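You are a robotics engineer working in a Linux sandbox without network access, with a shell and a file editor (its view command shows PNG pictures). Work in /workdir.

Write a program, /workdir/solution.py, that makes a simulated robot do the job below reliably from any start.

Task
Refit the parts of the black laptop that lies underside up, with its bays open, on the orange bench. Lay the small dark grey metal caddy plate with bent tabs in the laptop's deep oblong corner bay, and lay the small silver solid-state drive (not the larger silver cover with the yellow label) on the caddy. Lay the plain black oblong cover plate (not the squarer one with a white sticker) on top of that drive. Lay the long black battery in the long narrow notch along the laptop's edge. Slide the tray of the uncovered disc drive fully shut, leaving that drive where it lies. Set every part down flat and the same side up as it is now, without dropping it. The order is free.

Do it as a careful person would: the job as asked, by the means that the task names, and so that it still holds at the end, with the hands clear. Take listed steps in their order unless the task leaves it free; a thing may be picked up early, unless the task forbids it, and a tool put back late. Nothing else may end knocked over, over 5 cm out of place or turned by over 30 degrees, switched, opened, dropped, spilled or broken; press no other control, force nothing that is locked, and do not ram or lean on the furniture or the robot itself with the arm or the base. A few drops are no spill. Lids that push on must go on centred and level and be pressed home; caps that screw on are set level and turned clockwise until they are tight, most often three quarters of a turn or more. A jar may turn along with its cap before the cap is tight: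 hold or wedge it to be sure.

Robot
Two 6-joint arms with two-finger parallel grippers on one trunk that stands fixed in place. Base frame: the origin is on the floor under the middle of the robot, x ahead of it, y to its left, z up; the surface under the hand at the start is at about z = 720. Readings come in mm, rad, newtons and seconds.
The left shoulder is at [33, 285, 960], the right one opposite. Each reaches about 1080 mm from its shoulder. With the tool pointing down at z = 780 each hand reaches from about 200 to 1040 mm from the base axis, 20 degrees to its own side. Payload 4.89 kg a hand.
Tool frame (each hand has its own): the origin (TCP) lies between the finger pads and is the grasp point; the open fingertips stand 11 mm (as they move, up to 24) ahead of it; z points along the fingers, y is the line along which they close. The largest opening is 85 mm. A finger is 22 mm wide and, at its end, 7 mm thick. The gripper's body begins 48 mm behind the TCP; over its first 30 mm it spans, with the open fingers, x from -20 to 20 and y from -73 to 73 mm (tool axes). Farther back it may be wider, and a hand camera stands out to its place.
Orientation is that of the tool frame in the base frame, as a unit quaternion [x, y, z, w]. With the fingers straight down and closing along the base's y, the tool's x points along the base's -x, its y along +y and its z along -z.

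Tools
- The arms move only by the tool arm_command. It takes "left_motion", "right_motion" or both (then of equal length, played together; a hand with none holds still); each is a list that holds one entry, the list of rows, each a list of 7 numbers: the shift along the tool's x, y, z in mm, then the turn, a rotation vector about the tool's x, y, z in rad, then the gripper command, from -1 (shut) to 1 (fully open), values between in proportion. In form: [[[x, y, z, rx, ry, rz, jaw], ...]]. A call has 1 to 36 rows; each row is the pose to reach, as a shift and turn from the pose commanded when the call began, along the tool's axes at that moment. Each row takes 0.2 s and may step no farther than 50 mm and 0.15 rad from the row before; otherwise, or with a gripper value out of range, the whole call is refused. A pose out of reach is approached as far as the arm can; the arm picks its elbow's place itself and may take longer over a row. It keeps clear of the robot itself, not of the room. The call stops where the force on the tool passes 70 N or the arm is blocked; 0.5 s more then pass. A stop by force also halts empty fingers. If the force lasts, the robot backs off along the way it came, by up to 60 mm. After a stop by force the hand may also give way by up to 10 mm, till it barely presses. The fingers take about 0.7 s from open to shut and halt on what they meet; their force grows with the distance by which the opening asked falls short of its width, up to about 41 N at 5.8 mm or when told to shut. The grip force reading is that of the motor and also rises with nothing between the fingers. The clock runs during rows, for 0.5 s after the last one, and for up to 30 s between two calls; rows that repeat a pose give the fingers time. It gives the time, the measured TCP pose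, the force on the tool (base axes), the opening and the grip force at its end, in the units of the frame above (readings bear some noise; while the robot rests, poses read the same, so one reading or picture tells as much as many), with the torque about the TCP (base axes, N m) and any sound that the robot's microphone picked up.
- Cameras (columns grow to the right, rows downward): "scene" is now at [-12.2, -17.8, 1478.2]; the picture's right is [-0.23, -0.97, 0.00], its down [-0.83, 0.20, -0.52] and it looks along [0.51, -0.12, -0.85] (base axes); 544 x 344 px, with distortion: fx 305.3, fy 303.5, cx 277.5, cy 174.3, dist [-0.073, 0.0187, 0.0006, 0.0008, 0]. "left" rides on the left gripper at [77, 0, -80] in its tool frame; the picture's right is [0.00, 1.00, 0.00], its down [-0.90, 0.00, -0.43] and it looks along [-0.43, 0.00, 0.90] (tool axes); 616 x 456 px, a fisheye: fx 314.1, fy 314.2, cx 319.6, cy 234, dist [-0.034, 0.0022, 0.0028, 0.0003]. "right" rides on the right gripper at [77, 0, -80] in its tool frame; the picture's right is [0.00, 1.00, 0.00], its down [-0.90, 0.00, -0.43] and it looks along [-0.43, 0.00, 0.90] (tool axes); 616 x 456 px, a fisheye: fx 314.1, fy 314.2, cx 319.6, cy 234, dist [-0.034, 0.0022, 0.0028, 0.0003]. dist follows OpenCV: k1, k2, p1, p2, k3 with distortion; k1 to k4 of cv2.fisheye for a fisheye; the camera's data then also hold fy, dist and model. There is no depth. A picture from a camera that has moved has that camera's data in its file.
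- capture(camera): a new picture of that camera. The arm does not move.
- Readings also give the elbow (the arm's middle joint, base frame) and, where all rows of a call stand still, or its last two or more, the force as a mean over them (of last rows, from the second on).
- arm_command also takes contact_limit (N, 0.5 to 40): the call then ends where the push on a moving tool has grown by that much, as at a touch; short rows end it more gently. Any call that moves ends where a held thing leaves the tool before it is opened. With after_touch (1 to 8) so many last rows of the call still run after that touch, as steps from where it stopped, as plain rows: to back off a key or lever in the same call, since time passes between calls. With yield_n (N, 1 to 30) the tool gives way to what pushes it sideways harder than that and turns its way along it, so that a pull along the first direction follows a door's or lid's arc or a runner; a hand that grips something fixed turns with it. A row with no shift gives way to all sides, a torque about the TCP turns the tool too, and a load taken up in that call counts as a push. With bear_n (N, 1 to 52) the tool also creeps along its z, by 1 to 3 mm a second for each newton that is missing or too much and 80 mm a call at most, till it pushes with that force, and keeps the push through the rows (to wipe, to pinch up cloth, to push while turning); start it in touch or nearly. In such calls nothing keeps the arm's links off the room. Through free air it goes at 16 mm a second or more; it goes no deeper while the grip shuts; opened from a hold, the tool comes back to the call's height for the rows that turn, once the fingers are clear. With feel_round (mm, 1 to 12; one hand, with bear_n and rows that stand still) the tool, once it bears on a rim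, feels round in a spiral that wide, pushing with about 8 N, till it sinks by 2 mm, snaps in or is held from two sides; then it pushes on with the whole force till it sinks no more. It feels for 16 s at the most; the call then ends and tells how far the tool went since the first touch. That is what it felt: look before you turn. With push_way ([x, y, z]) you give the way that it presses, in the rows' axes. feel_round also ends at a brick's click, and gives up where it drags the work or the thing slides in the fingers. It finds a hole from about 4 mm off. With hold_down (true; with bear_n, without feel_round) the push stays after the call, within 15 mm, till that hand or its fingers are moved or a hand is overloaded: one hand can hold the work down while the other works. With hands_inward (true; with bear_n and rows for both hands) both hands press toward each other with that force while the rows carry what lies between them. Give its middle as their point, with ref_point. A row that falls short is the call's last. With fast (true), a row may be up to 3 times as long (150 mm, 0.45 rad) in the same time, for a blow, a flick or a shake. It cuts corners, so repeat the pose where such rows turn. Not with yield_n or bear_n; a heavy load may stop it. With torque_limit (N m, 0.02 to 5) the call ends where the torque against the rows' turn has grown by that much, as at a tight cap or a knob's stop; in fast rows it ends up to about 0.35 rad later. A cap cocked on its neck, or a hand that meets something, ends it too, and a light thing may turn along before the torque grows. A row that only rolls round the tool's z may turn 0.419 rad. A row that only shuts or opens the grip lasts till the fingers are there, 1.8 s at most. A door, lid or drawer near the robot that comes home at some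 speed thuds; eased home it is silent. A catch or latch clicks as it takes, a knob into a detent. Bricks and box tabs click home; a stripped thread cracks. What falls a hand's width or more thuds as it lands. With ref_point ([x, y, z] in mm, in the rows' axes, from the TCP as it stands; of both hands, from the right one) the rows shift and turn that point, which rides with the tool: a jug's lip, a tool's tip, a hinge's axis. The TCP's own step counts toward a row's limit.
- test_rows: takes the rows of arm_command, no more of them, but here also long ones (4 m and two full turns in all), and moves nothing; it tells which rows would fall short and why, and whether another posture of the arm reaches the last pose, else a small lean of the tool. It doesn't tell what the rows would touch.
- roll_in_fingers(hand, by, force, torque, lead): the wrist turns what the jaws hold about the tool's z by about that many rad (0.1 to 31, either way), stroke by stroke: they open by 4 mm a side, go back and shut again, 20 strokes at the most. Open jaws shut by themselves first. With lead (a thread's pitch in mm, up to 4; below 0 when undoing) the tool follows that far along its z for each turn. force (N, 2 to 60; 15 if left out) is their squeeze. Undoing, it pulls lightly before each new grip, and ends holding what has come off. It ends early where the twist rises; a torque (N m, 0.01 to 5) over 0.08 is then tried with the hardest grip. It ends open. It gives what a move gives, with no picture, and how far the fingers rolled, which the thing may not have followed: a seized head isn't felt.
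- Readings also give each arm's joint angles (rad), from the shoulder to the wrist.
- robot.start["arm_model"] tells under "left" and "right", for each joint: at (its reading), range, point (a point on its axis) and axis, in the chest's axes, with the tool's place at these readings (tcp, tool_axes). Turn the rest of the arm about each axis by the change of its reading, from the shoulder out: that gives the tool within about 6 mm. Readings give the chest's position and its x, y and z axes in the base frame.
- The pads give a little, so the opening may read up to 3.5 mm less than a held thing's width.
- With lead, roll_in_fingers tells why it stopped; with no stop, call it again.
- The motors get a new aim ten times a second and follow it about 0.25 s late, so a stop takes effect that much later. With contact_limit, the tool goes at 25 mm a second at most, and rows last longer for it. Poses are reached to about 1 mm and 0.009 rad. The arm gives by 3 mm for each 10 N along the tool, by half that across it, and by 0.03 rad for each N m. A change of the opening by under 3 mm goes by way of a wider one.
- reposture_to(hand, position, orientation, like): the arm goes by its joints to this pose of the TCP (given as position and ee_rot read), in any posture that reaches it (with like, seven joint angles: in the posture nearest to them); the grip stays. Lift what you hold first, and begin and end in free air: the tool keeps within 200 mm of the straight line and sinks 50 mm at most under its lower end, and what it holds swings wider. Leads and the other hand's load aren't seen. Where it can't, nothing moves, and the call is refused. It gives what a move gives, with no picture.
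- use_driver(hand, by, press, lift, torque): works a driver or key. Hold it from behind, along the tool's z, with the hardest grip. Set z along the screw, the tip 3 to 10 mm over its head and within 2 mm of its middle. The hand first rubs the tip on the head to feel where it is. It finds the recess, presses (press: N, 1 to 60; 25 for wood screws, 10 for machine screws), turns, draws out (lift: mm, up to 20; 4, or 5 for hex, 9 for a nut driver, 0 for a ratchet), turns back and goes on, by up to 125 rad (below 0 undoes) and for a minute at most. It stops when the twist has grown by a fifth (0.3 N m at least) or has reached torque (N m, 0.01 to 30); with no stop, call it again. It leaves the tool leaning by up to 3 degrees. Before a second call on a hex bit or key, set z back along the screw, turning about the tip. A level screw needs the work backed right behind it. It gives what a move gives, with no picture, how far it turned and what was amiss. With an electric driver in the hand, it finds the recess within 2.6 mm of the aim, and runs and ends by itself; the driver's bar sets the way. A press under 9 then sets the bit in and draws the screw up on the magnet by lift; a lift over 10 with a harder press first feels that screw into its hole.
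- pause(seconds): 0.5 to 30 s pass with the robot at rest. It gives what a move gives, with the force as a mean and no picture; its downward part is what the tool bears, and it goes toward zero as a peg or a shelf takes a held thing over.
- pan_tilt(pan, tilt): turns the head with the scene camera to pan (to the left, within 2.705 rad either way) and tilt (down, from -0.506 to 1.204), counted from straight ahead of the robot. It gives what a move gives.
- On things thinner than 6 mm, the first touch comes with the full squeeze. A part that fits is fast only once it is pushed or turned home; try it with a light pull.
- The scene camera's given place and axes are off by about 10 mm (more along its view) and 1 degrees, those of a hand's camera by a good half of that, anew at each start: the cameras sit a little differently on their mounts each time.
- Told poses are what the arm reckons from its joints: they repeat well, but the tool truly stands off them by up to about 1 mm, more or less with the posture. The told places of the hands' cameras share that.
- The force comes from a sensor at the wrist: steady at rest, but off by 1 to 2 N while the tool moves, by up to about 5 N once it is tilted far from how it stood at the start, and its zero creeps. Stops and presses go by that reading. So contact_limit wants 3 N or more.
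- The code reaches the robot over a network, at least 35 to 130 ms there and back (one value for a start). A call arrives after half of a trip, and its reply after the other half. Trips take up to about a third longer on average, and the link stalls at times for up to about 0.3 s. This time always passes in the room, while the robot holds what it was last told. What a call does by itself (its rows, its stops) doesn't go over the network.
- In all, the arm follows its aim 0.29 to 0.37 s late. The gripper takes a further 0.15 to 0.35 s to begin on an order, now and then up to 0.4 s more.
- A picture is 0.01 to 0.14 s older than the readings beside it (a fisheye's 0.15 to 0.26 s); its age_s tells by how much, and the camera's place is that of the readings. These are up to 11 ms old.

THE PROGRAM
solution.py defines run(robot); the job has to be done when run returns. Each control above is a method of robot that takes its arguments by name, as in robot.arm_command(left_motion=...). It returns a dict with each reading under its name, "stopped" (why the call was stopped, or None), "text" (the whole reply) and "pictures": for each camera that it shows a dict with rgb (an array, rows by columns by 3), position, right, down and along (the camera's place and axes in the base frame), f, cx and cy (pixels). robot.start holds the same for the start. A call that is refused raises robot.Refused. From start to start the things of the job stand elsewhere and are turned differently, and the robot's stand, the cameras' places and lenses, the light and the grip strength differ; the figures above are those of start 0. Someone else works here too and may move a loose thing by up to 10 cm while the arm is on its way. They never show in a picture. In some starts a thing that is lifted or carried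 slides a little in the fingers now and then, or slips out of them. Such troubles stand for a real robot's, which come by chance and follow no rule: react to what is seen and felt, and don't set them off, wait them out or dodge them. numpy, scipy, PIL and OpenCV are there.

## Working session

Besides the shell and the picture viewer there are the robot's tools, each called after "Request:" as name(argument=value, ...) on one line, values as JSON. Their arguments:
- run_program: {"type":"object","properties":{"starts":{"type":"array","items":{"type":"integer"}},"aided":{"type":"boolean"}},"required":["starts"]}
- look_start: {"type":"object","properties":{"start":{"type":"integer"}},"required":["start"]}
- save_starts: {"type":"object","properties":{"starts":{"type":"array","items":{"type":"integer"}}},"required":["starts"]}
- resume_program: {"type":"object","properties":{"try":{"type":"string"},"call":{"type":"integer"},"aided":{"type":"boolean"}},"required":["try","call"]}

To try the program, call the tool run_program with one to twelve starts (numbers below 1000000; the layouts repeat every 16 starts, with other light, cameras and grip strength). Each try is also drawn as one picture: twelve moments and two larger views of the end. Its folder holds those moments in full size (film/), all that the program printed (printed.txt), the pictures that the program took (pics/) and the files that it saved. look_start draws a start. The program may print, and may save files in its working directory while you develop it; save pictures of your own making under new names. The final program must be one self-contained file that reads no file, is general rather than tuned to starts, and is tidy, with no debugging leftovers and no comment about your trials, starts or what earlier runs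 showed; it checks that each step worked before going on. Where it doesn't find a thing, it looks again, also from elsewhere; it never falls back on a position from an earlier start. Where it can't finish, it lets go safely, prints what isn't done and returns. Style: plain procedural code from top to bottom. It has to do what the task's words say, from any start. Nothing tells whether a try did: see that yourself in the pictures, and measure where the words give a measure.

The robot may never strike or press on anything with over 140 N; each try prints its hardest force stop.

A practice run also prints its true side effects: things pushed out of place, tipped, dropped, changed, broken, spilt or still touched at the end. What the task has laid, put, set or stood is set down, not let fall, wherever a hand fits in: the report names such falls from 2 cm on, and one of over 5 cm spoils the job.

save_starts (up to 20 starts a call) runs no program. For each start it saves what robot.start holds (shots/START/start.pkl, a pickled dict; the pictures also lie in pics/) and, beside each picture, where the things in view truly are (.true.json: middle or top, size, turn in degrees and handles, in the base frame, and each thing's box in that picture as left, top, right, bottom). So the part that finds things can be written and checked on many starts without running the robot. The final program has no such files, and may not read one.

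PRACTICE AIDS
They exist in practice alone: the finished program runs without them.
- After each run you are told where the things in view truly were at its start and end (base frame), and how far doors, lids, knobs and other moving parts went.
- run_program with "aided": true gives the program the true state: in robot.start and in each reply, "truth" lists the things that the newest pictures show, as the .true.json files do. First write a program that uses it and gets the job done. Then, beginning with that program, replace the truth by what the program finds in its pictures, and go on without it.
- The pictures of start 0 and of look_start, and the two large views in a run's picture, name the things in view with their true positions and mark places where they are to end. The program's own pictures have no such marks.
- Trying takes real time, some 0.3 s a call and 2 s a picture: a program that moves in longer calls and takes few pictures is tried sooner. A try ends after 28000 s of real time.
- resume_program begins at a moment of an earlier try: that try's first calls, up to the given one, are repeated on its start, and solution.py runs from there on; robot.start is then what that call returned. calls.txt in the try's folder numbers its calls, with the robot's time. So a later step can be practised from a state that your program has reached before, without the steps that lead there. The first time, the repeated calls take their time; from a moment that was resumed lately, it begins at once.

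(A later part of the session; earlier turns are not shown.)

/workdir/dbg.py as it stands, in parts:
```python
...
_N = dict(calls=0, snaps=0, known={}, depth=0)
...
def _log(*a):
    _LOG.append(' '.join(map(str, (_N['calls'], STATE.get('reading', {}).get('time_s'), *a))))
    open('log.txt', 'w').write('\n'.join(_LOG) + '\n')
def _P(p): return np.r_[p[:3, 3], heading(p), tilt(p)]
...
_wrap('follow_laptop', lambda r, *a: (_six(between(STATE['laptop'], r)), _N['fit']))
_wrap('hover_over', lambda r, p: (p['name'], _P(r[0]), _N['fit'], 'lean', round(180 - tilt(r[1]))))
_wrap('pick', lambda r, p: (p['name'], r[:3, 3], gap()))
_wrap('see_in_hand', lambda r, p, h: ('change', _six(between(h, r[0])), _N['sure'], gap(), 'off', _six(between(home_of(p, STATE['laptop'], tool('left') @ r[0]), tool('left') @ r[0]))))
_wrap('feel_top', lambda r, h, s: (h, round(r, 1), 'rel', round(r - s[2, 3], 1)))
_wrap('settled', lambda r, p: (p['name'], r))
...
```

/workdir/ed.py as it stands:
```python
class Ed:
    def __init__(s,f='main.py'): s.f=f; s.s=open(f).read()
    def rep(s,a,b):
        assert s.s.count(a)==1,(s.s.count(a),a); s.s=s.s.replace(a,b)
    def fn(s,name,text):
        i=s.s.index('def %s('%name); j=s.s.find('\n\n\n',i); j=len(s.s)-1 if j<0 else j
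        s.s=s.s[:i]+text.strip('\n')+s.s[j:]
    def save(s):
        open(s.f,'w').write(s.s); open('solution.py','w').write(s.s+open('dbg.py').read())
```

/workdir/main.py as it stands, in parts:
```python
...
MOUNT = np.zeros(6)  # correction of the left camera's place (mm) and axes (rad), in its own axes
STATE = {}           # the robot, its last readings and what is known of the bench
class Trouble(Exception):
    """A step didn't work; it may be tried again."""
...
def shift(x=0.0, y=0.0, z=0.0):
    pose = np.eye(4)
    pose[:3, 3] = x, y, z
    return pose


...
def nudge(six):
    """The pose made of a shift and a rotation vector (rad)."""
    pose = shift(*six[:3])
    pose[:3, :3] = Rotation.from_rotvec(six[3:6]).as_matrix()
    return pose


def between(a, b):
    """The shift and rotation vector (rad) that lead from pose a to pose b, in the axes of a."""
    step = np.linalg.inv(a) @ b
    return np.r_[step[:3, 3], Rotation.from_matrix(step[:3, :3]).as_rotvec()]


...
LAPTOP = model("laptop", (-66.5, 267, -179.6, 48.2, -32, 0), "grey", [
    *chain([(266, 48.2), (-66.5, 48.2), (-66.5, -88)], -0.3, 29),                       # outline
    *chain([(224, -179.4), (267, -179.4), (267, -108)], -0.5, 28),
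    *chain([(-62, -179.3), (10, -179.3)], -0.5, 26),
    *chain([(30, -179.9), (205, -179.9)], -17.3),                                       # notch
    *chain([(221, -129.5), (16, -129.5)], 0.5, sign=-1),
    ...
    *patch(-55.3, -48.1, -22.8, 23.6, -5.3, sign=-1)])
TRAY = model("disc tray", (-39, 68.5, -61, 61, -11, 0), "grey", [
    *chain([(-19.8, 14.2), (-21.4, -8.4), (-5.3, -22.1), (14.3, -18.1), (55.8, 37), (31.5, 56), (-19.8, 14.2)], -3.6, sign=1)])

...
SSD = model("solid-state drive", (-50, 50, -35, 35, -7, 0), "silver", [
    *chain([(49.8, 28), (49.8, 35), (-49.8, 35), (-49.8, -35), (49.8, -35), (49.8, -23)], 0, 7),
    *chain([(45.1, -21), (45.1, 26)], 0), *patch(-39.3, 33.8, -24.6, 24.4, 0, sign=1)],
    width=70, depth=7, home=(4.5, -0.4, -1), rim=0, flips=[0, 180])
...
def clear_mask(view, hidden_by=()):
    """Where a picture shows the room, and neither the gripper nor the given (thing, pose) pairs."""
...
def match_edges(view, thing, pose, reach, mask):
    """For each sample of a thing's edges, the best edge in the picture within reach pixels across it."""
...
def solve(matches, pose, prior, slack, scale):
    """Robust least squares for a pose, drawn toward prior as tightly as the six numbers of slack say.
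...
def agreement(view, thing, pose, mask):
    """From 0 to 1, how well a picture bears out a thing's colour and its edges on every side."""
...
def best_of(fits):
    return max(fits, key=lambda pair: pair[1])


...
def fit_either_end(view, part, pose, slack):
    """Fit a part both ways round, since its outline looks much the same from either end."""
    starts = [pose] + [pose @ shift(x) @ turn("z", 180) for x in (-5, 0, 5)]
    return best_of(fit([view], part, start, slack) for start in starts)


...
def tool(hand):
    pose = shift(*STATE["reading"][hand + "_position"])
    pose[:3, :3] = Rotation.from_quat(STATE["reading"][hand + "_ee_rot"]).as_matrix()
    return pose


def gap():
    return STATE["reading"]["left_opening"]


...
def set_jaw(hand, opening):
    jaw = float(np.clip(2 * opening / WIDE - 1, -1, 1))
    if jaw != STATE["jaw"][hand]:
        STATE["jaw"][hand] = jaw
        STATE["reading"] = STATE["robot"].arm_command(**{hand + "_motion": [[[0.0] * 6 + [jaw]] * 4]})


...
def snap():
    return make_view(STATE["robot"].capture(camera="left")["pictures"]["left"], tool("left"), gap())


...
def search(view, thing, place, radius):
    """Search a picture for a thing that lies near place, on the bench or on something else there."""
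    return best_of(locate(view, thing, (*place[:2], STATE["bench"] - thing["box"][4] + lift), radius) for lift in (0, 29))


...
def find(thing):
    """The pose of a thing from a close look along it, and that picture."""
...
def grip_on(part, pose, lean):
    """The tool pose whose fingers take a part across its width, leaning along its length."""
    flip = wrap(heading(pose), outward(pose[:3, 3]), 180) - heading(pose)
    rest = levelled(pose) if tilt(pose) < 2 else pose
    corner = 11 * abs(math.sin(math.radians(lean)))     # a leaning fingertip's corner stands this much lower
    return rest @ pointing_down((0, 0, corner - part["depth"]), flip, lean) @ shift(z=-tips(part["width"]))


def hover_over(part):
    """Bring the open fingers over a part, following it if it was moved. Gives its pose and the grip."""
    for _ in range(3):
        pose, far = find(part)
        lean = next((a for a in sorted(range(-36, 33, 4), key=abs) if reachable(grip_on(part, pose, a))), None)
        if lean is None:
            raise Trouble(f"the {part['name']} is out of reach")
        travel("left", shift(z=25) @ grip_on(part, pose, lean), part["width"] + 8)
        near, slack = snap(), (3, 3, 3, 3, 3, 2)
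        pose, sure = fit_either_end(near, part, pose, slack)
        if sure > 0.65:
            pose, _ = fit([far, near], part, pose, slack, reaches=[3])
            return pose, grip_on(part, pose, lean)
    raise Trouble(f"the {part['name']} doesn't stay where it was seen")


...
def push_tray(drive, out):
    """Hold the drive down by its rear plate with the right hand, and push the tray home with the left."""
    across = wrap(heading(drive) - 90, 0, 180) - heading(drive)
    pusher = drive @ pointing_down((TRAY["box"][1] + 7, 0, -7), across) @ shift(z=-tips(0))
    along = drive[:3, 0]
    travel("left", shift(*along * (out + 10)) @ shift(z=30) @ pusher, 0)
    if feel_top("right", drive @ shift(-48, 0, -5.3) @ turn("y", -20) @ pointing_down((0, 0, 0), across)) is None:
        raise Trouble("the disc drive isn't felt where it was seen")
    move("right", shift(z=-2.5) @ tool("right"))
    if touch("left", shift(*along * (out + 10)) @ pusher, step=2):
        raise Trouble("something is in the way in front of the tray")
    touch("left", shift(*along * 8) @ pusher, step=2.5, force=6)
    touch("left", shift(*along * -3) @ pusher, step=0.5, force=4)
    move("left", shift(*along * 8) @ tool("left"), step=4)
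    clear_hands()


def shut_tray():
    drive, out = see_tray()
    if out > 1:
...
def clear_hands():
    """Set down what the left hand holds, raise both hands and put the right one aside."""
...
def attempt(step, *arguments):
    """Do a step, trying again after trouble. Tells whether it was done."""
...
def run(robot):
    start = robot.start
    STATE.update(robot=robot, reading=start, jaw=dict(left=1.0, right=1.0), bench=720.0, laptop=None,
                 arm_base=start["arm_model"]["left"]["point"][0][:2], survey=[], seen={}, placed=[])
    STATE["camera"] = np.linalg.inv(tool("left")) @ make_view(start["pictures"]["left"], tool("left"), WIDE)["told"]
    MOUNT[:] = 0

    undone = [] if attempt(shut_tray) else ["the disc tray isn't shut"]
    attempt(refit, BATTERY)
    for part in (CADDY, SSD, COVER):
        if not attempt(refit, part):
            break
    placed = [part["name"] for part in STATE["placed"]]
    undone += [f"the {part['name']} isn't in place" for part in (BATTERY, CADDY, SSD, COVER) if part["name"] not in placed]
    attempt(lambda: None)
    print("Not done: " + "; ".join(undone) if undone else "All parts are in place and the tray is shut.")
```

```bash
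cd /workdir; cat > e36.py <<'EOF'
from ed import *
e=Ed()
e.rep('''        near, slack = snap(), (3, 3, 3, 3, 3, 2)
        pose, sure = fit_either_end(near, part, pose, slack)
        if sure > 0.65:
            pose, _ = fit([far, near], part, pose, slack, reaches=[3])
            return pose, grip_on(part, pose, lean)
''','''        pose, sure = fit_either_end(snap(), part, pose, (3, 3, 3, 3, 3, 2))
        if sure > 0.65:
            return pose, grip_on(part, pose, lean)
''')
e.rep('pose, far = find(part)','pose, _ = find(part)')
e.fn('fit','''
def fit(view, thing, pose, slack, hidden_by=(), reaches=(8, 4)):
    """Fit a thing to the edges in a picture, starting from pose. Gives its pose and the agreement.
    A long reach (pixels) finds edges farther off, and a short one isn't drawn to the rims of shadows."""
    if thing is LAPTOP:
        hidden_by = [*hidden_by, *((part, pose @ shift(*part["home"])) for part in STATE["placed"])]
    mask = clear_mask(view, hidden_by)
    fits = []
    for first in reaches:
        found = pose
        for reach in np.round(np.geomspace(first, 2, 3 + (first > 6))):
            found = solve([match_edges(view, thing, found, reach, mask)], found, pose, slack, reach / 2.5)
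        fits.append((found, agreement(view, thing, found, mask)))
    return best_of(fits)
''')
e.s=e.s.replace('fit([view], ','fit(view, ')
e.rep('''    attempt(lambda: None)
''','''    try:
        clear_hands()
    except (Trouble, robot.Refused) as trouble:
        undone.append(f"the hands aren't clear ({trouble})")
''')
e.save()
s=open('dbg.py').read()
s=s.replace("(p['name'], _P(r[0]), _N['fit'], 'lean'","(p['name'], _P(r[0]), _N['sure'], 'lean'").replace("(h, round(r, 1), 'rel', round(r - s[2, 3], 1))","(h, None) if r is None else (h, round(r, 1), 'rel', round(r - s[2, 3], 1))")
open('dbg.py','w').write(s); e.save()
EOF
python3 e36.py; python3 -c "import solution"; grep -n "fit(" main.py | cut -c1-140
cat > rep.sh <<'EOF'
#!/bin/bash
# short report on runs
for r in "$@"; do echo "== $r: $(tr '\n' '|' < $r/printed.txt)"; grep -h "TROUBLE\|TEXT" $r/log.txt | cut -c1-170 | head -12
python3 - $r <<'PY'
import re,sys,numpy as np
L=open(sys.argv[1]+'/log.txt').read().split('\n'); out=[]
for l in L:
    m=re.search(r'hover_over ([a-z \-]+) \[(.*?)\] ([\d.]+) lean (\d+)',l)
    if m: out.append(f"{m[1][:3]} {m[3]} L{m[4]}")
    m=re.search(r'see_in_hand change \[(.*?)\] ([\d.]+)',l)
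    if m:
        x=np.array(m[1].split(),float)
        if abs(x).max()>1.6: out.append(f"slid{x}{m[2]}@{l.split()[0]}")
    m=re.search(r'settled (.*) (True|False)',l)
    if m: out.append(m[2][0])
    m=re.search(r'see_tray \[.*\] (.*)',l)
    if m: out.append('tray '+m[1])
print('  ',' | '.join(out))
PY
done
EOF
chmod +x rep.sh
```

```text
249:    def misfit(x):
259:        error = misfit(x)
260:        jacobian = np.array([misfit(x + step) - error for step in np.diag(0.01 * unit)]) / (0.01 * unit[:, None])
289:def fit(view, thing, pose, slack, hidden_by=(), reaches=(8, 4)):
349:    return best_of(fit(view, part, start, slack) for start in starts)
356:        return best_of(fit(view, thing, pose, slack) for pose in poses)
357:    pose, _ = best_of(fit(view, thing, pose @ turn("z", flip), slack) for pose in poses for flip in (0, 180))
550:    laptop, sure = fit(view, LAPTOP, STATE["laptop"], (2, 2, 0.5, 0.1, 0.1, 0.5), hidden_by, [6])
614:    slid, sure = best_of(fit(view, part, pose @ shift(x) @ turn("y", pitch), slack, reaches=(14, 7))
616:    pose, _ = best_of([(pose, 0.65), fit(view, part, pose, slack, reaches=[4]), (slid, sure - 0.1)])
664:        pose, sure = best_of(fit(view, part, start, (3, 3, 3, 4, 4, 2)) for start in starts)
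676:def refit(part):
696:    tray, _ = fit(view, TRAY, at_height(levelled(tray), STATE["laptop"][2, 3] - DRIVE["box"][4]), (3, 3, 0.3, 0.2, 0.2, 2))
697:    drive, sure = best_of(fit(view, DRIVE, tray @ shift(-x), (5, 1, 0.3, 0.1, 0.1, 1)) for x in range(0, 100, 6))
```

Request:
run_program(starts=[47,37,38,39,42,43], aided=true)

```text
start 47: the program ran to its end; ended at 520 s after 256 calls; force stops 0; side effects: none; picture: runs/012_start47/film.png
truly, at the start (base frame, mm): disk caddy middle [268.0, 274.0, 720.0], turned -177.0 degrees; laptop disk bay top [640.0, -74.0, 739.0], turned -85.0 degrees; solid-state drive middle [948.0, 83.0, 747.0], turned -103.0 degrees; laptop battery middle [454.0, -20.0, 730.0], turned -85.0 degrees; laptop battery bay top [783.0, 56.0, 735.0], turned -85.0 degrees; service cover middle [375.0, -284.0, 721.0], turned -121.0 degrees; disc tray middle [653.0, 189.0, 756.0], slid to 60.0 (shut 0.0, open 95.0); prying pick middle [679.0, -306.0, 745.0], turned -91.0 degrees; screw case middle [635.0, -319.0, 750.0], turned -91.0 degrees; driver bit middle [590.0, -312.0, 747.0], turned -87.0 degrees; clear case lid middle [633.0, -400.0, 756.0], turned to 180.0 degrees (shut 0.0, open 180.0); rosin lump middle [642.0, -393.0, 744.0], turned -90.0 degrees; tweezer arm middle [686.0, -414.0, 745.0], turned to -0.0 degrees (shut 0.0, open 3.0); solder coil middle [671.0, -417.0, 746.0], turned -90.0 degrees; tweezers middle [693.0, -413.0, 741.0], turned 12.0 degrees; flat screwdriver middle [715.0, -171.0, 729.0], turned 11.0 degrees
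truly, at the end (base frame, mm): laptop disk bay top [640.0, -74.0, 739.0], turned -85.0 degrees; laptop battery middle [785.0, 56.0, 745.0], turned 95.0 degrees; laptop battery bay top [783.0, 56.0, 735.0], turned -85.0 degrees; service cover middle [638.0, -58.0, 753.0], turned -175.0 degrees; disc tray middle [659.0, 128.0, 756.0], slid to 0.0 (shut 0.0, open 95.0); near memory clip middle [667.0, 12.0, 748.0], turned to 0.0 degrees (shut 0.0, open 4.0); memory module middle [701.0, 20.0, 746.0], turned -85.0 degrees; opened laptop middle [696.0, 31.0, 740.0], turned -85.0 degrees; mains tester middle [672.0, -161.0, 727.0], turned 5.0 degrees; far memory clip middle [736.0, 18.0, 748.0], turned to 0.0 degrees (shut 0.0, open 4.0); black laptop lid middle [695.0, 31.0, 723.0], turned to -0.0 degrees (shut 0.0, open 125.0); flat screwdriver middle [715.0, -171.0, 729.0], turned 11.0 degrees; disc drive middle [660.0, 109.0, 758.0], turned -85.0 degrees; drive spindle middle [660.0, 111.0, 760.0], turned to 0.0 degrees (shut 0.0, open 360.0); hair dryer cord middle [543.0, -203.0, 726.0]; laser sled middle [632.0, 136.0, 760.0], slid to 0.0 (shut 0.0, open 16.0)
truly, parts that move: disc tray slides from 0 (shut) to 95 (open) mm: 60 at the start, 0 to 60 on the way, 0 at the end; clear case lid turns from 0 (shut) to 180 (open) degrees: 180 at the start, 180 to 180 on the way, 180 at the end; tweezer arm turns from 0 (shut) to 3 (open) degrees: -0 at the start, -0 to -0 on the way, -0 at the end; zero knob turns from -90 (shut) to 90 (open) degrees: -0 at the start, -0 to -0 on the way, -0 at the end; laser sled slides from 0 (shut) to 16 (open) mm: 0 at the start, 0 to 0 on the way, 0 at the end; range dial turns from 0 (shut) to 330 (open) degrees: -0 at the start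, -0 to -0 on the way, -0 at the end; drive spindle turns from 0 (shut) to 360 (open) degrees: -0 at the start, -0 to -0 on the way, 0 at the end; near memory clip turns from 0 (shut) to 4 (open) degrees: 0 at the start, 0 to 0 on the way, 0 at the end
All parts are in place and the tray is shut.
robot time 520.4 calls 256 real 577

start 37: the program ran to its end; ended at 499 s after 245 calls; force stops 0; side effects: none; picture: runs/012_start37/film.png
truly, at the start (base frame, mm): disk caddy middle [375.0, 67.0, 723.0], turned -32.0 degrees; laptop disk bay top [640.0, -74.0, 739.0], turned -85.0 degrees; solid-state drive middle [948.0, 83.0, 747.0], turned -103.0 degrees; laptop battery middle [334.0, -99.0, 730.0], turned -159.0 degrees; laptop battery bay top [783.0, 56.0, 735.0], turned -85.0 degrees; service cover middle [406.0, -286.0, 721.0], turned 96.0 degrees; disc tray middle [653.0, 189.0, 756.0], slid to 60.0 (shut 0.0, open 95.0); laser sled middle [626.0, 197.0, 760.0], slid to 0.0 (shut 0.0, open 16.0); drive spindle middle [655.0, 172.0, 760.0], turned to -0.0 degrees (shut 0.0, open 360.0); zero knob middle [654.0, 358.0, 755.0], turned to -0.0 degrees (shut -90.0, open 90.0); flat screwdriver middle [715.0, -171.0, 729.0], turned 11.0 degrees; mains tester middle [672.0, -161.0, 727.0], turned 5.0 degrees; red meter plug middle [601.0, 366.0, 758.0], turned -102.0 degrees; hair dryer cord middle [543.0, -203.0, 726.0]; driver bit middle [590.0, -312.0, 747.0], turned -87.0 degrees; red heat switch middle [838.0, 302.0, 764.0], turned to -14.0 degrees (shut -14.0, open 14.0)
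truly, at the end (base frame, mm): laptop disk bay top [640.0, -74.0, 739.0], turned -85.0 degrees; laptop battery middle [784.0, 57.0, 745.0], turned 95.0 degrees; laptop battery bay top [783.0, 56.0, 735.0], turned -85.0 degrees; service cover middle [638.0, -58.0, 753.0], turned 5.0 degrees; disc tray middle [659.0, 128.0, 756.0], slid to 0.0 (shut 0.0, open 95.0); near memory clip middle [667.0, 12.0, 748.0], turned to 0.0 degrees (shut 0.0, open 4.0); memory module middle [701.0, 20.0, 746.0], turned -85.0 degrees; opened laptop middle [696.0, 31.0, 740.0], turned -85.0 degrees; mains tester middle [672.0, -161.0, 727.0], turned 5.0 degrees; far memory clip middle [736.0, 18.0, 748.0], turned to 0.0 degrees (shut 0.0, open 4.0); black laptop lid middle [695.0, 31.0, 723.0], turned to -0.0 degrees (shut 0.0, open 125.0); flat screwdriver middle [715.0, -171.0, 729.0], turned 11.0 degrees; disc drive middle [660.0, 109.0, 758.0], turned -85.0 degrees; drive spindle middle [660.0, 111.0, 760.0], turned to 0.0 degrees (shut 0.0, open 360.0); hair dryer cord middle [543.0, -203.0, 726.0]; laser sled middle [632.0, 136.0, 760.0], slid to 0.0 (shut 0.0, open 16.0)
truly, parts that move: disc tray slides from 0 (shut) to 95 (open) mm: 60 at the start, -0 to 60 on the way, 0 at the end; laser sled slides from 0 (shut) to 16 (open) mm: 0 at the start, 0 to 0 on the way, 0 at the end; drive spindle turns from 0 (shut) to 360 (open) degrees: -0 at the start, -0 to -0 on the way, 0 at the end; zero knob turns from -90 (shut) to 90 (open) degrees: -0 at the start, -0 to -0 on the way, -0 at the end; red heat switch turns from -14 (shut) to 14 (open) degrees: -14 at the start, -14 to -14 on the way, -14 at the end; range dial turns from 0 (shut) to 330 (open) degrees: -0 at the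 start, -0 to -0 on the way, -0 at the end; white blower switch turns from -14 (shut) to 14 (open) degrees: -14 at the start, -14 to -14 on the way, -14 at the end; clear case lid turns from 0 (shut) to 180 (open) degrees: 180 at the start, 180 to 180 on the way, 180 at the end
All parts are in place and the tray is shut.
robot time 499.3 calls 245 real 576

start 38: the program ran to its end; ended at 509 s after 245 calls; force stops 0; side effects: none; picture: runs/012_start38/film.png
truly, at the start (base frame, mm): disk caddy middle [311.0, 77.0, 723.0], turned 152.0 degrees; laptop disk bay top [640.0, -74.0, 739.0], turned -85.0 degrees; solid-state drive middle [948.0, 83.0, 747.0], turned -103.0 degrees; laptop battery middle [448.0, -27.0, 730.0], turned 104.0 degrees; laptop battery bay top [783.0, 56.0, 735.0], turned -85.0 degrees; service cover middle [434.0, -315.0, 721.0], turned -149.0 degrees; disc tray middle [653.0, 189.0, 756.0], slid to 60.0 (shut 0.0, open 95.0); zero knob middle [654.0, 358.0, 755.0], turned to -0.0 degrees (shut -90.0, open 90.0); range dial middle [637.0, 402.0, 756.0], turned to -0.0 degrees (shut 0.0, open 330.0); red meter plug middle [601.0, 366.0, 758.0], turned -102.0 degrees; test lead middle [657.0, 414.0, 748.0]; black meter plug middle [618.0, 446.0, 758.0], turned -102.0 degrees; multimeter middle [673.0, 393.0, 737.0], turned -102.0 degrees; driver bit middle [590.0, -312.0, 747.0], turned -87.0 degrees; test probe middle [716.0, 472.0, 733.0], turned -6.0 degrees; test probe middle [783.0, 449.0, 741.0], turned -59.0 degrees
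truly, at the end (base frame, mm): laptop disk bay top [640.0, -74.0, 739.0], turned -85.0 degrees; laptop battery middle [784.0, 57.0, 745.0], turned 96.0 degrees; laptop battery bay top [783.0, 56.0, 735.0], turned -85.0 degrees; service cover middle [639.0, -58.0, 753.0], turned -175.0 degrees; disc tray middle [658.0, 127.0, 756.0], slid to 0.0 (shut 0.0, open 95.0); near memory clip middle [667.0, 12.0, 748.0], turned to 0.0 degrees (shut 0.0, open 4.0); memory module middle [701.0, 20.0, 746.0], turned -85.0 degrees; opened laptop middle [696.0, 31.0, 740.0], turned -85.0 degrees; far memory clip middle [736.0, 18.0, 748.0], turned to 0.0 degrees (shut 0.0, open 4.0); mains tester middle [672.0, -161.0, 727.0], turned 5.0 degrees; black laptop lid middle [695.0, 31.0, 723.0], turned to -0.0 degrees (shut 0.0, open 125.0); flat screwdriver middle [715.0, -171.0, 729.0], turned 11.0 degrees; disc drive middle [660.0, 108.0, 758.0], turned -85.0 degrees; drive spindle middle [660.0, 110.0, 760.0], turned to 0.0 degrees (shut 0.0, open 360.0); hair dryer cord middle [543.0, -203.0, 726.0]; laser sled middle [631.0, 135.0, 760.0], slid to 0.0 (shut 0.0, open 16.0)
truly, parts that move: disc tray slides from 0 (shut) to 95 (open) mm: 60 at the start, -0 to 60 on the way, 0 at the end; zero knob turns from -90 (shut) to 90 (open) degrees: -0 at the start, -0 to -0 on the way, -0 at the end; range dial turns from 0 (shut) to 330 (open) degrees: -0 at the start, -0 to -0 on the way, -0 at the end; laser sled slides from 0 (shut) to 16 (open) mm: 0 at the start, 0 to 0 on the way, 0 at the end; drive spindle turns from 0 (shut) to 360 (open) degrees: -0 at the start, -0 to -0 on the way, 0 at the end; clear case lid turns from 0 (shut) to 180 (open) degrees: 180 at the start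, 180 to 180 on the way, 180 at the end; tweezer arm turns from 0 (shut) to 3 (open) degrees: -0 at the start, -0 to -0 on the way, -0 at the end; near memory clip turns from 0 (shut) to 4 (open) degrees: 0 at the start, 0 to 0 on the way, 0 at the end
All parts are in place and the tray is shut.
robot time 508.8 calls 245 real 561

start 39: the program ran to its end; ended at 492 s after 242 calls; force stops 0; side effects: none; picture: runs/012_start39/film.png
truly, at the start (base frame, mm): disk caddy middle [375.0, 216.0, 723.0], turned -58.0 degrees; laptop disk bay top [590.0, -74.0, 739.0], turned -85.0 degrees; solid-state drive middle [898.0, 83.0, 747.0], turned -103.0 degrees; laptop battery middle [346.0, -93.0, 730.0], turned -166.0 degrees; laptop battery bay top [733.0, 56.0, 735.0], turned -85.0 degrees; service cover middle [347.0, -267.0, 721.0], turned 1.0 degrees; disc tray middle [603.0, 189.0, 756.0], slid to 60.0 (shut 0.0, open 95.0); zero knob middle [604.0, 358.0, 755.0], turned to -0.0 degrees (shut -90.0, open 90.0); range dial middle [587.0, 402.0, 756.0], turned to -0.0 degrees (shut 0.0, open 330.0); red meter plug middle [551.0, 366.0, 758.0], turned -102.0 degrees; test lead middle [607.0, 414.0, 748.0]; multimeter middle [623.0, 393.0, 737.0], turned -102.0 degrees; black meter plug middle [568.0, 446.0, 758.0], turned -102.0 degrees; flat screwdriver middle [665.0, -171.0, 729.0], turned 11.0 degrees; mains tester middle [622.0, -161.0, 727.0], turned 5.0 degrees; red heat switch middle [788.0, 302.0, 764.0], turned to -14.0 degrees (shut -14.0, open 14.0)
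truly, at the end (base frame, mm): laptop disk bay top [590.0, -74.0, 739.0], turned -85.0 degrees; laptop battery middle [735.0, 57.0, 745.0], turned 95.0 degrees; laptop battery bay top [733.0, 56.0, 735.0], turned -85.0 degrees; service cover middle [588.0, -58.0, 753.0], turned 5.0 degrees; disc tray middle [609.0, 128.0, 756.0], slid to 0.0 (shut 0.0, open 95.0); near memory clip middle [617.0, 12.0, 748.0], turned to 0.0 degrees (shut 0.0, open 4.0); memory module middle [651.0, 20.0, 746.0], turned -85.0 degrees; opened laptop middle [646.0, 31.0, 740.0], turned -85.0 degrees; far memory clip middle [686.0, 18.0, 748.0], turned to 0.0 degrees (shut 0.0, open 4.0); mains tester middle [622.0, -161.0, 727.0], turned 5.0 degrees; black laptop lid middle [645.0, 31.0, 723.0], turned to -0.0 degrees (shut 0.0, open 125.0); flat screwdriver middle [665.0, -171.0, 729.0], turned 11.0 degrees; disc drive middle [610.0, 109.0, 758.0], turned -85.0 degrees; drive spindle middle [610.0, 111.0, 760.0], turned to 0.0 degrees (shut 0.0, open 360.0); hair dryer cord middle [493.0, -203.0, 726.0]; laser sled middle [582.0, 136.0, 760.0], slid to 0.0 (shut 0.0, open 16.0)
truly, parts that move: disc tray slides from 0 (shut) to 95 (open) mm: 60 at the start, 0 to 60 on the way, 0 at the end; zero knob turns from -90 (shut) to 90 (open) degrees: -0 at the start, -0 to -0 on the way, -0 at the end; range dial turns from 0 (shut) to 330 (open) degrees: -0 at the start, -0 to -0 on the way, -0 at the end; red heat switch turns from -14 (shut) to 14 (open) degrees: -14 at the start, -14 to -14 on the way, -14 at the end; laser sled slides from 0 (shut) to 16 (open) mm: 0 at the start, 0 to 0 on the way, 0 at the end; drive spindle turns from 0 (shut) to 360 (open) degrees: -0 at the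 start, -0 to -0 on the way, 0 at the end; near memory clip turns from 0 (shut) to 4 (open) degrees: 0 at the start, 0 to 0 on the way, 0 at the end; tweezer arm turns from 0 (shut) to 3 (open) degrees: -0 at the start, -0 to -0 on the way, -0 at the end
All parts are in place and the tray is shut.
robot time 492.2 calls 242 real 573

start 42: the program ran to its end; ended at 526 s after 245 calls; force stops 0; side effects: none; picture: runs/012_start42/film.png
truly, at the start (base frame, mm): disk caddy middle [403.0, 255.0, 723.0], turned 141.0 degrees; laptop disk bay top [640.0, -74.0, 739.0], turned -85.0 degrees; solid-state drive middle [948.0, 83.0, 747.0], turned -103.0 degrees; laptop battery middle [355.0, -72.0, 730.0], turned -45.0 degrees; laptop battery bay top [783.0, 56.0, 735.0], turned -85.0 degrees; service cover middle [331.0, -308.0, 721.0], turned 65.0 degrees; disc tray middle [653.0, 189.0, 756.0], slid to 60.0 (shut 0.0, open 95.0); flat screwdriver middle [715.0, -171.0, 729.0], turned 11.0 degrees; mains tester middle [672.0, -161.0, 727.0], turned 5.0 degrees; prying pick middle [679.0, -306.0, 745.0], turned -91.0 degrees; screw case middle [635.0, -319.0, 750.0], turned -91.0 degrees; driver bit middle [590.0, -312.0, 747.0], turned -87.0 degrees; red meter plug middle [601.0, 366.0, 758.0], turned -102.0 degrees; hair dryer cord middle [543.0, -203.0, 726.0]; range dial middle [637.0, 402.0, 756.0], turned to -0.0 degrees (shut 0.0, open 330.0); zero knob middle [654.0, 358.0, 755.0], turned to -0.0 degrees (shut -90.0, open 90.0)
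truly, at the end (base frame, mm): laptop disk bay top [640.0, -74.0, 739.0], turned -85.0 degrees; laptop battery middle [785.0, 56.0, 745.0], turned 95.0 degrees; laptop battery bay top [783.0, 56.0, 735.0], turned -85.0 degrees; service cover middle [638.0, -58.0, 753.0], turned 5.0 degrees; disc tray middle [659.0, 128.0, 756.0], slid to 0.0 (shut 0.0, open 95.0); near memory clip middle [667.0, 12.0, 748.0], turned to 0.0 degrees (shut 0.0, open 4.0); memory module middle [701.0, 20.0, 746.0], turned -85.0 degrees; opened laptop middle [696.0, 31.0, 740.0], turned -85.0 degrees; far memory clip middle [736.0, 18.0, 748.0], turned to 0.0 degrees (shut 0.0, open 4.0); mains tester middle [672.0, -161.0, 727.0], turned 5.0 degrees; black laptop lid middle [695.0, 31.0, 723.0], turned to -0.0 degrees (shut 0.0, open 125.0); flat screwdriver middle [715.0, -171.0, 729.0], turned 11.0 degrees; disc drive middle [660.0, 109.0, 758.0], turned -85.0 degrees; drive spindle middle [660.0, 111.0, 760.0], turned to 0.0 degrees (shut 0.0, open 360.0); hair dryer cord middle [543.0, -203.0, 726.0]; laser sled middle [632.0, 137.0, 760.0], slid to 0.0 (shut 0.0, open 16.0)
truly, parts that move: disc tray slides from 0 (shut) to 95 (open) mm: 60 at the start, 0 to 60 on the way, 0 at the end; range dial turns from 0 (shut) to 330 (open) degrees: -0 at the start, -0 to -0 on the way, -0 at the end; zero knob turns from -90 (shut) to 90 (open) degrees: -0 at the start, -0 to -0 on the way, -0 at the end; laser sled slides from 0 (shut) to 16 (open) mm: 0 at the start, 0 to 0 on the way, 0 at the end; drive spindle turns from 0 (shut) to 360 (open) degrees: -0 at the start, -0 to -0 on the way, 0 at the end; clear case lid turns from 0 (shut) to 180 (open) degrees: 180 at the start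, 180 to 180 on the way, 180 at the end; tweezer arm turns from 0 (shut) to 3 (open) degrees: -0 at the start, -0 to -0 on the way, -0 at the end; near memory clip turns from 0 (shut) to 4 (open) degrees: 0 at the start, 0 to 0 on the way, 0 at the end
All parts are in place and the tray is shut.
robot time 525.9 calls 245 real 621

start 43: the program ran to its end; ended at 539 s after 267 calls; force stops 0; side effects: none; picture: runs/012_start43/film.png
truly, at the start (base frame, mm): disk caddy middle [351.0, 143.0, 723.0], turned -55.0 degrees; laptop disk bay top [640.0, -124.0, 739.0], turned -85.0 degrees; solid-state drive middle [948.0, 33.0, 747.0], turned -103.0 degrees; laptop battery middle [399.0, -166.0, 730.0], turned -129.0 degrees; laptop battery bay top [783.0, 6.0, 735.0], turned -85.0 degrees; service cover middle [381.0, -306.0, 721.0], turned 86.0 degrees; disc tray middle [653.0, 139.0, 756.0], slid to 60.0 (shut 0.0, open 95.0); laser sled middle [626.0, 147.0, 760.0], slid to 0.0 (shut 0.0, open 16.0); drive spindle middle [655.0, 122.0, 760.0], turned to -0.0 degrees (shut 0.0, open 360.0); zero knob middle [654.0, 308.0, 755.0], turned to -0.0 degrees (shut -90.0, open 90.0); red meter plug middle [601.0, 316.0, 758.0], turned -102.0 degrees; prying pick middle [679.0, -356.0, 745.0], turned -91.0 degrees; range dial middle [637.0, 352.0, 756.0], turned to -0.0 degrees (shut 0.0, open 330.0); red heat switch middle [838.0, 252.0, 764.0], turned to -14.0 degrees (shut -14.0, open 14.0); screw case middle [635.0, -369.0, 750.0], turned -91.0 degrees; multimeter middle [673.0, 343.0, 737.0], turned -102.0 degrees
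truly, at the end (base frame, mm): laptop disk bay top [640.0, -124.0, 739.0], turned -85.0 degrees; laptop battery middle [784.0, 6.0, 745.0], turned 95.0 degrees; laptop battery bay top [783.0, 6.0, 735.0], turned -85.0 degrees; service cover middle [638.0, -109.0, 753.0], turned 5.0 degrees; disc tray middle [658.0, 78.0, 756.0], slid to 0.0 (shut 0.0, open 95.0); near memory clip middle [667.0, -38.0, 748.0], turned to 0.0 degrees (shut 0.0, open 4.0); memory module middle [701.0, -30.0, 746.0], turned -85.0 degrees; opened laptop middle [696.0, -19.0, 740.0], turned -85.0 degrees; far memory clip middle [736.0, -32.0, 748.0], turned to 0.0 degrees (shut 0.0, open 4.0); mains tester middle [672.0, -211.0, 727.0], turned 5.0 degrees; black laptop lid middle [695.0, -19.0, 723.0], turned to -0.0 degrees (shut 0.0, open 125.0); flat screwdriver middle [715.0, -221.0, 729.0], turned 11.0 degrees; disc drive middle [660.0, 58.0, 758.0], turned -85.0 degrees; drive spindle middle [660.0, 60.0, 760.0], turned to 0.0 degrees (shut 0.0, open 360.0); hair dryer cord middle [543.0, -253.0, 726.0]; laser sled middle [632.0, 86.0, 760.0], slid to -0.0 (shut 0.0, open 16.0)
truly, parts that move: disc tray slides from 0 (shut) to 95 (open) mm: 60 at the start, 0 to 60 on the way, 0 at the end; laser sled slides from 0 (shut) to 16 (open) mm: 0 at the start, 0 to 0 on the way, -0 at the end; drive spindle turns from 0 (shut) to 360 (open) degrees: -0 at the start, -0 to -0 on the way, 0 at the end; zero knob turns from -90 (shut) to 90 (open) degrees: -0 at the start, -0 to -0 on the way, -0 at the end; range dial turns from 0 (shut) to 330 (open) degrees: -0 at the start, -0 to -0 on the way, -0 at the end; red heat switch turns from -14 (shut) to 14 (open) degrees: -14 at the start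, -14 to -14 on the way, -14 at the end; white blower switch turns from -14 (shut) to 14 (open) degrees: -14 at the start, -14 to -14 on the way, -14 at the end; clear case lid turns from 0 (shut) to 180 (open) degrees: 180 at the start, 180 to 180 on the way, 180 at the end
All parts are in place and the tray is shut.
robot time 539.4 calls 267 real 623
```

```bash
cd /workdir; ./rep.sh runs/012_*; cp main.py main_v2.py; for s in 47 37 38 39 42 43; do for n in "disk caddy" "solid-state"; do grep "T $n" runs/012_start$s/log.txt | tail -1 | cut -c10-80 | tr '\n' ' '; done; echo; done
```

```text
== runs/012_start37: All parts are in place and the tray is shut.|robot time 499.3 calls 245 real 576|
   tray 60.67 0.91 | tray 0.68 0.93 | bat 0.87 L0 | T | cad 0.92 L0 | T | sol 0.92 L10 | T | cov 0.96 L0 | T
== runs/012_start38: All parts are in place and the tray is shut.|robot time 508.8 calls 245 real 561|
   tray 60.22 0.86 | tray 0.52 0.84 | bat 0.91 L0 | T | cad 0.93 L0 | T | sol 0.96 L10 | T | cov 0.95 L0 | T
== runs/012_start39: All parts are in place and the tray is shut.|robot time 492.2 calls 242 real 573|
   tray 60.63 0.93 | tray 0.76 0.9 | bat 0.77 L0 | T | cad 0.94 L0 | T | sol 0.91 L5 | T | cov 0.93 L0 | T
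== runs/012_start42: All parts are in place and the tray is shut.|robot time 525.9 calls 245 real 621|
   tray 60.63 0.85 | tray 0.68 0.78 | bat 0.82 L0 | T | cad 0.94 L0 | T | sol 0.85 L10 | T | cov 0.96 L0 | T
== runs/012_start43: All parts are in place and the tray is shut.|robot time 539.4 calls 267 real 623|
   tray 61.06 0.91 | tray 0.78 0.91 | bat 0.9 L0 | T | cad 0.92 L0 | T | sol 0.81 L17 | T | cov 0.96 L0 | T
== runs/012_start47: All parts are in place and the tray is shut.|robot time 520.4 calls 256 real 577|
   tray 60.69 0.89 | tray 0.58 0.89 | bat 0.87 L0 | T | cad 0.93 L16 | T | sol 0.81 L10 | T | cov 0.96 L0 | T
       T disk caddy [640.0, -74.0, 742.0] -175.0 0 None inhand [-3.1 -0        T solid-state drive [638.0, -69.0, 748.0] -175.0 0 None inhand [ 
       T disk caddy [640.0, -74.0, 742.0] 5.0 0 None inhand [-0.4 -0.3         T solid-state drive [639.0, -69.0, 748.0] -176.0 0 None inhand [ 
       T disk caddy [640.0, -73.0, 742.0] -175.0 0 None inhand [ 0.4 -0        T solid-state drive [639.0, -69.0, 748.0] -175.0 0 None inhand [ 
       T disk caddy [589.0, -74.0, 742.0] -175.0 0 None inhand [-0.1 -0        T solid-state drive [590.0, -69.0, 748.0] -175.0 0 None inhand [ 
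       T disk caddy [640.0, -73.0, 742.0] 5.0 0 None inhand [ 0.7  0.          T solid-state drive [640.0, -70.0, 748.0] -175.0 0 None inhand [ 
       T disk caddy [640.0, -123.0, 742.0] -175.0 0 None inhand [ 0.1 -        T solid-state drive [640.0, -119.0, 748.0] -174.0 0 None inhand  
```

View /workdir/runs/012_start47/film.png

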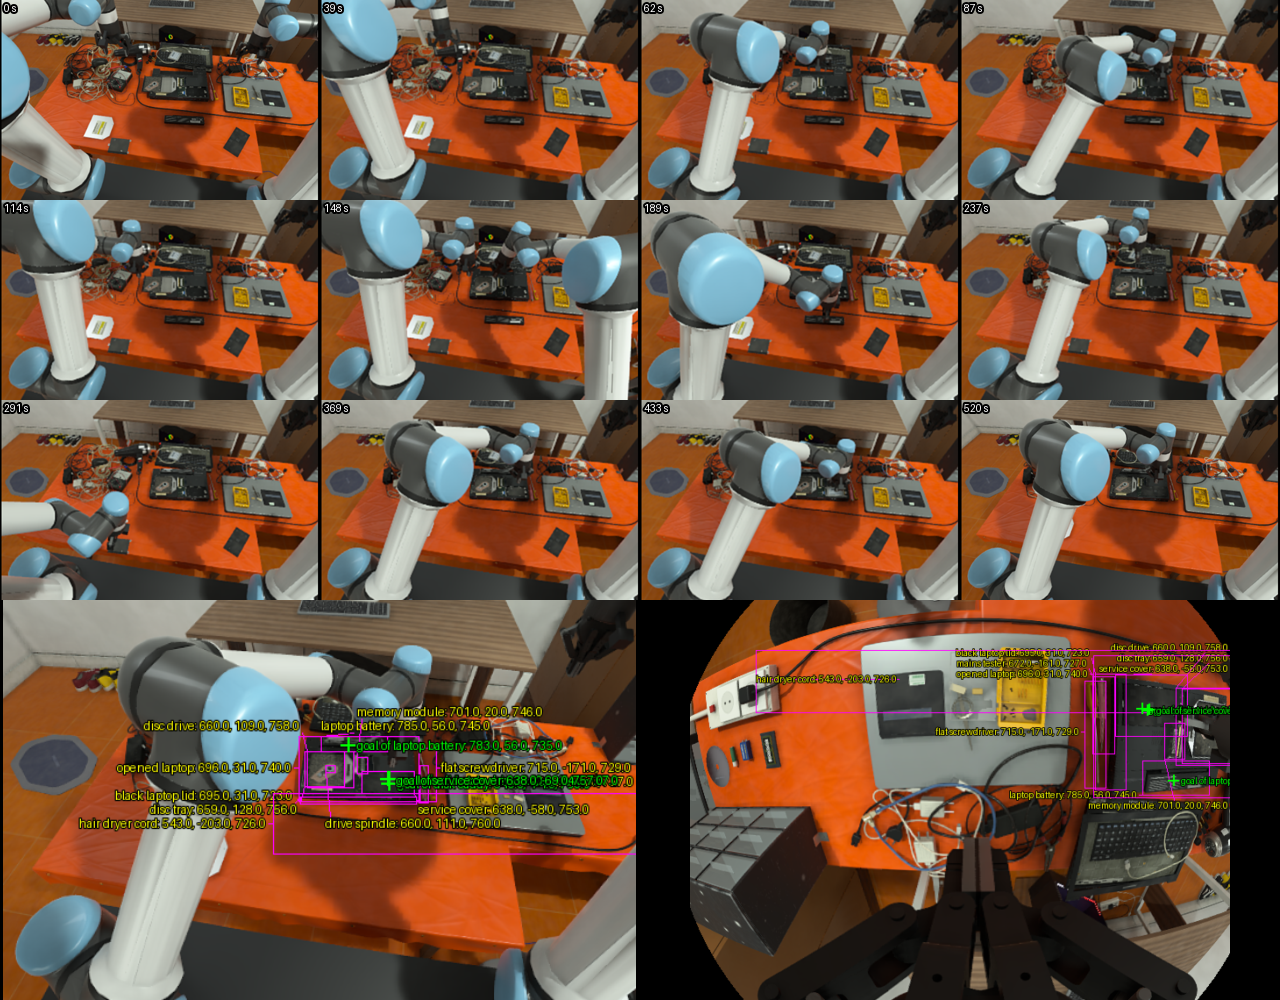

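```bash
cd /workdir; cat > e37.py <<'EOF'
from ed import *
e=Ed()
e.rep('[(-19.8, 14.2), (-21.4, -8.4), (-5.3, -22.1), (14.3, -18.1), (55.8, 37), (31.5, 56), (-19.8, 14.2)]','[(-19.1, 14.2), (-20.7, -8.4), (-4.6, -22.1), (15, -18.1), (56.5, 37), (32.2, 56), (-19.1, 14.2)]')
e.rep('(-39, 68.5, -61, 61, -11, 0)','(-38, 69.2, -61, 61, -11, 0)')
e.save()
EOF
python3 e37.py
cat > inj.py <<'EOF'

# ---- fault injection: let go once per part somewhere on the way
_I = dict(done=set(), part=None, leg=0, rng=None)
_carry, _move = carry, move
def carry(part, in_hand):
    if _I['rng'] is None: _I['rng'] = np.random.default_rng(int(abs(MOUNT[0]) * 1e6))
    legs = 1 if part is SSD else 3
    _I.update(part=part if part['name'] not in _I['done'] else None, leg=int(_I['rng'].choice([0, 1, 1, 1, 2, 2])) % legs, frac=_I['rng'].uniform(0.1, 0.95), n=0)
    try: return _carry(part, in_hand)
    finally: _I['part'] = None
def move(hand, goal, step=42.0, exact=False):
    if _I['part'] is not None and np.linalg.norm((goal - tool(hand))[:2, 3]) > 3:
        if _I['n'] == _I['leg']:
            _I['done'].add(_I['part']['name']); name = _I['part']['name']; _I['part'] = None
            mid = tool(hand) @ nudge(between(tool(hand), goal) * _I['frac'])
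            _move(hand, mid, step); _log('INJECT', name, _I['leg'], round(_I['frac'], 2), mid[:3, 3])
            set_jaw(hand, gap() + 8); _move(hand, shift(z=25) @ mid, step); set_jaw(hand, 0)
            raise Trouble('injected: a held thing left the tool')
        _I['n'] += 1
    return _move(hand, goal, step, exact)
EOF
cat main.py dbg.py inj.py > solution.py; python3 -c "import solution"
```

```text
(no output)
```

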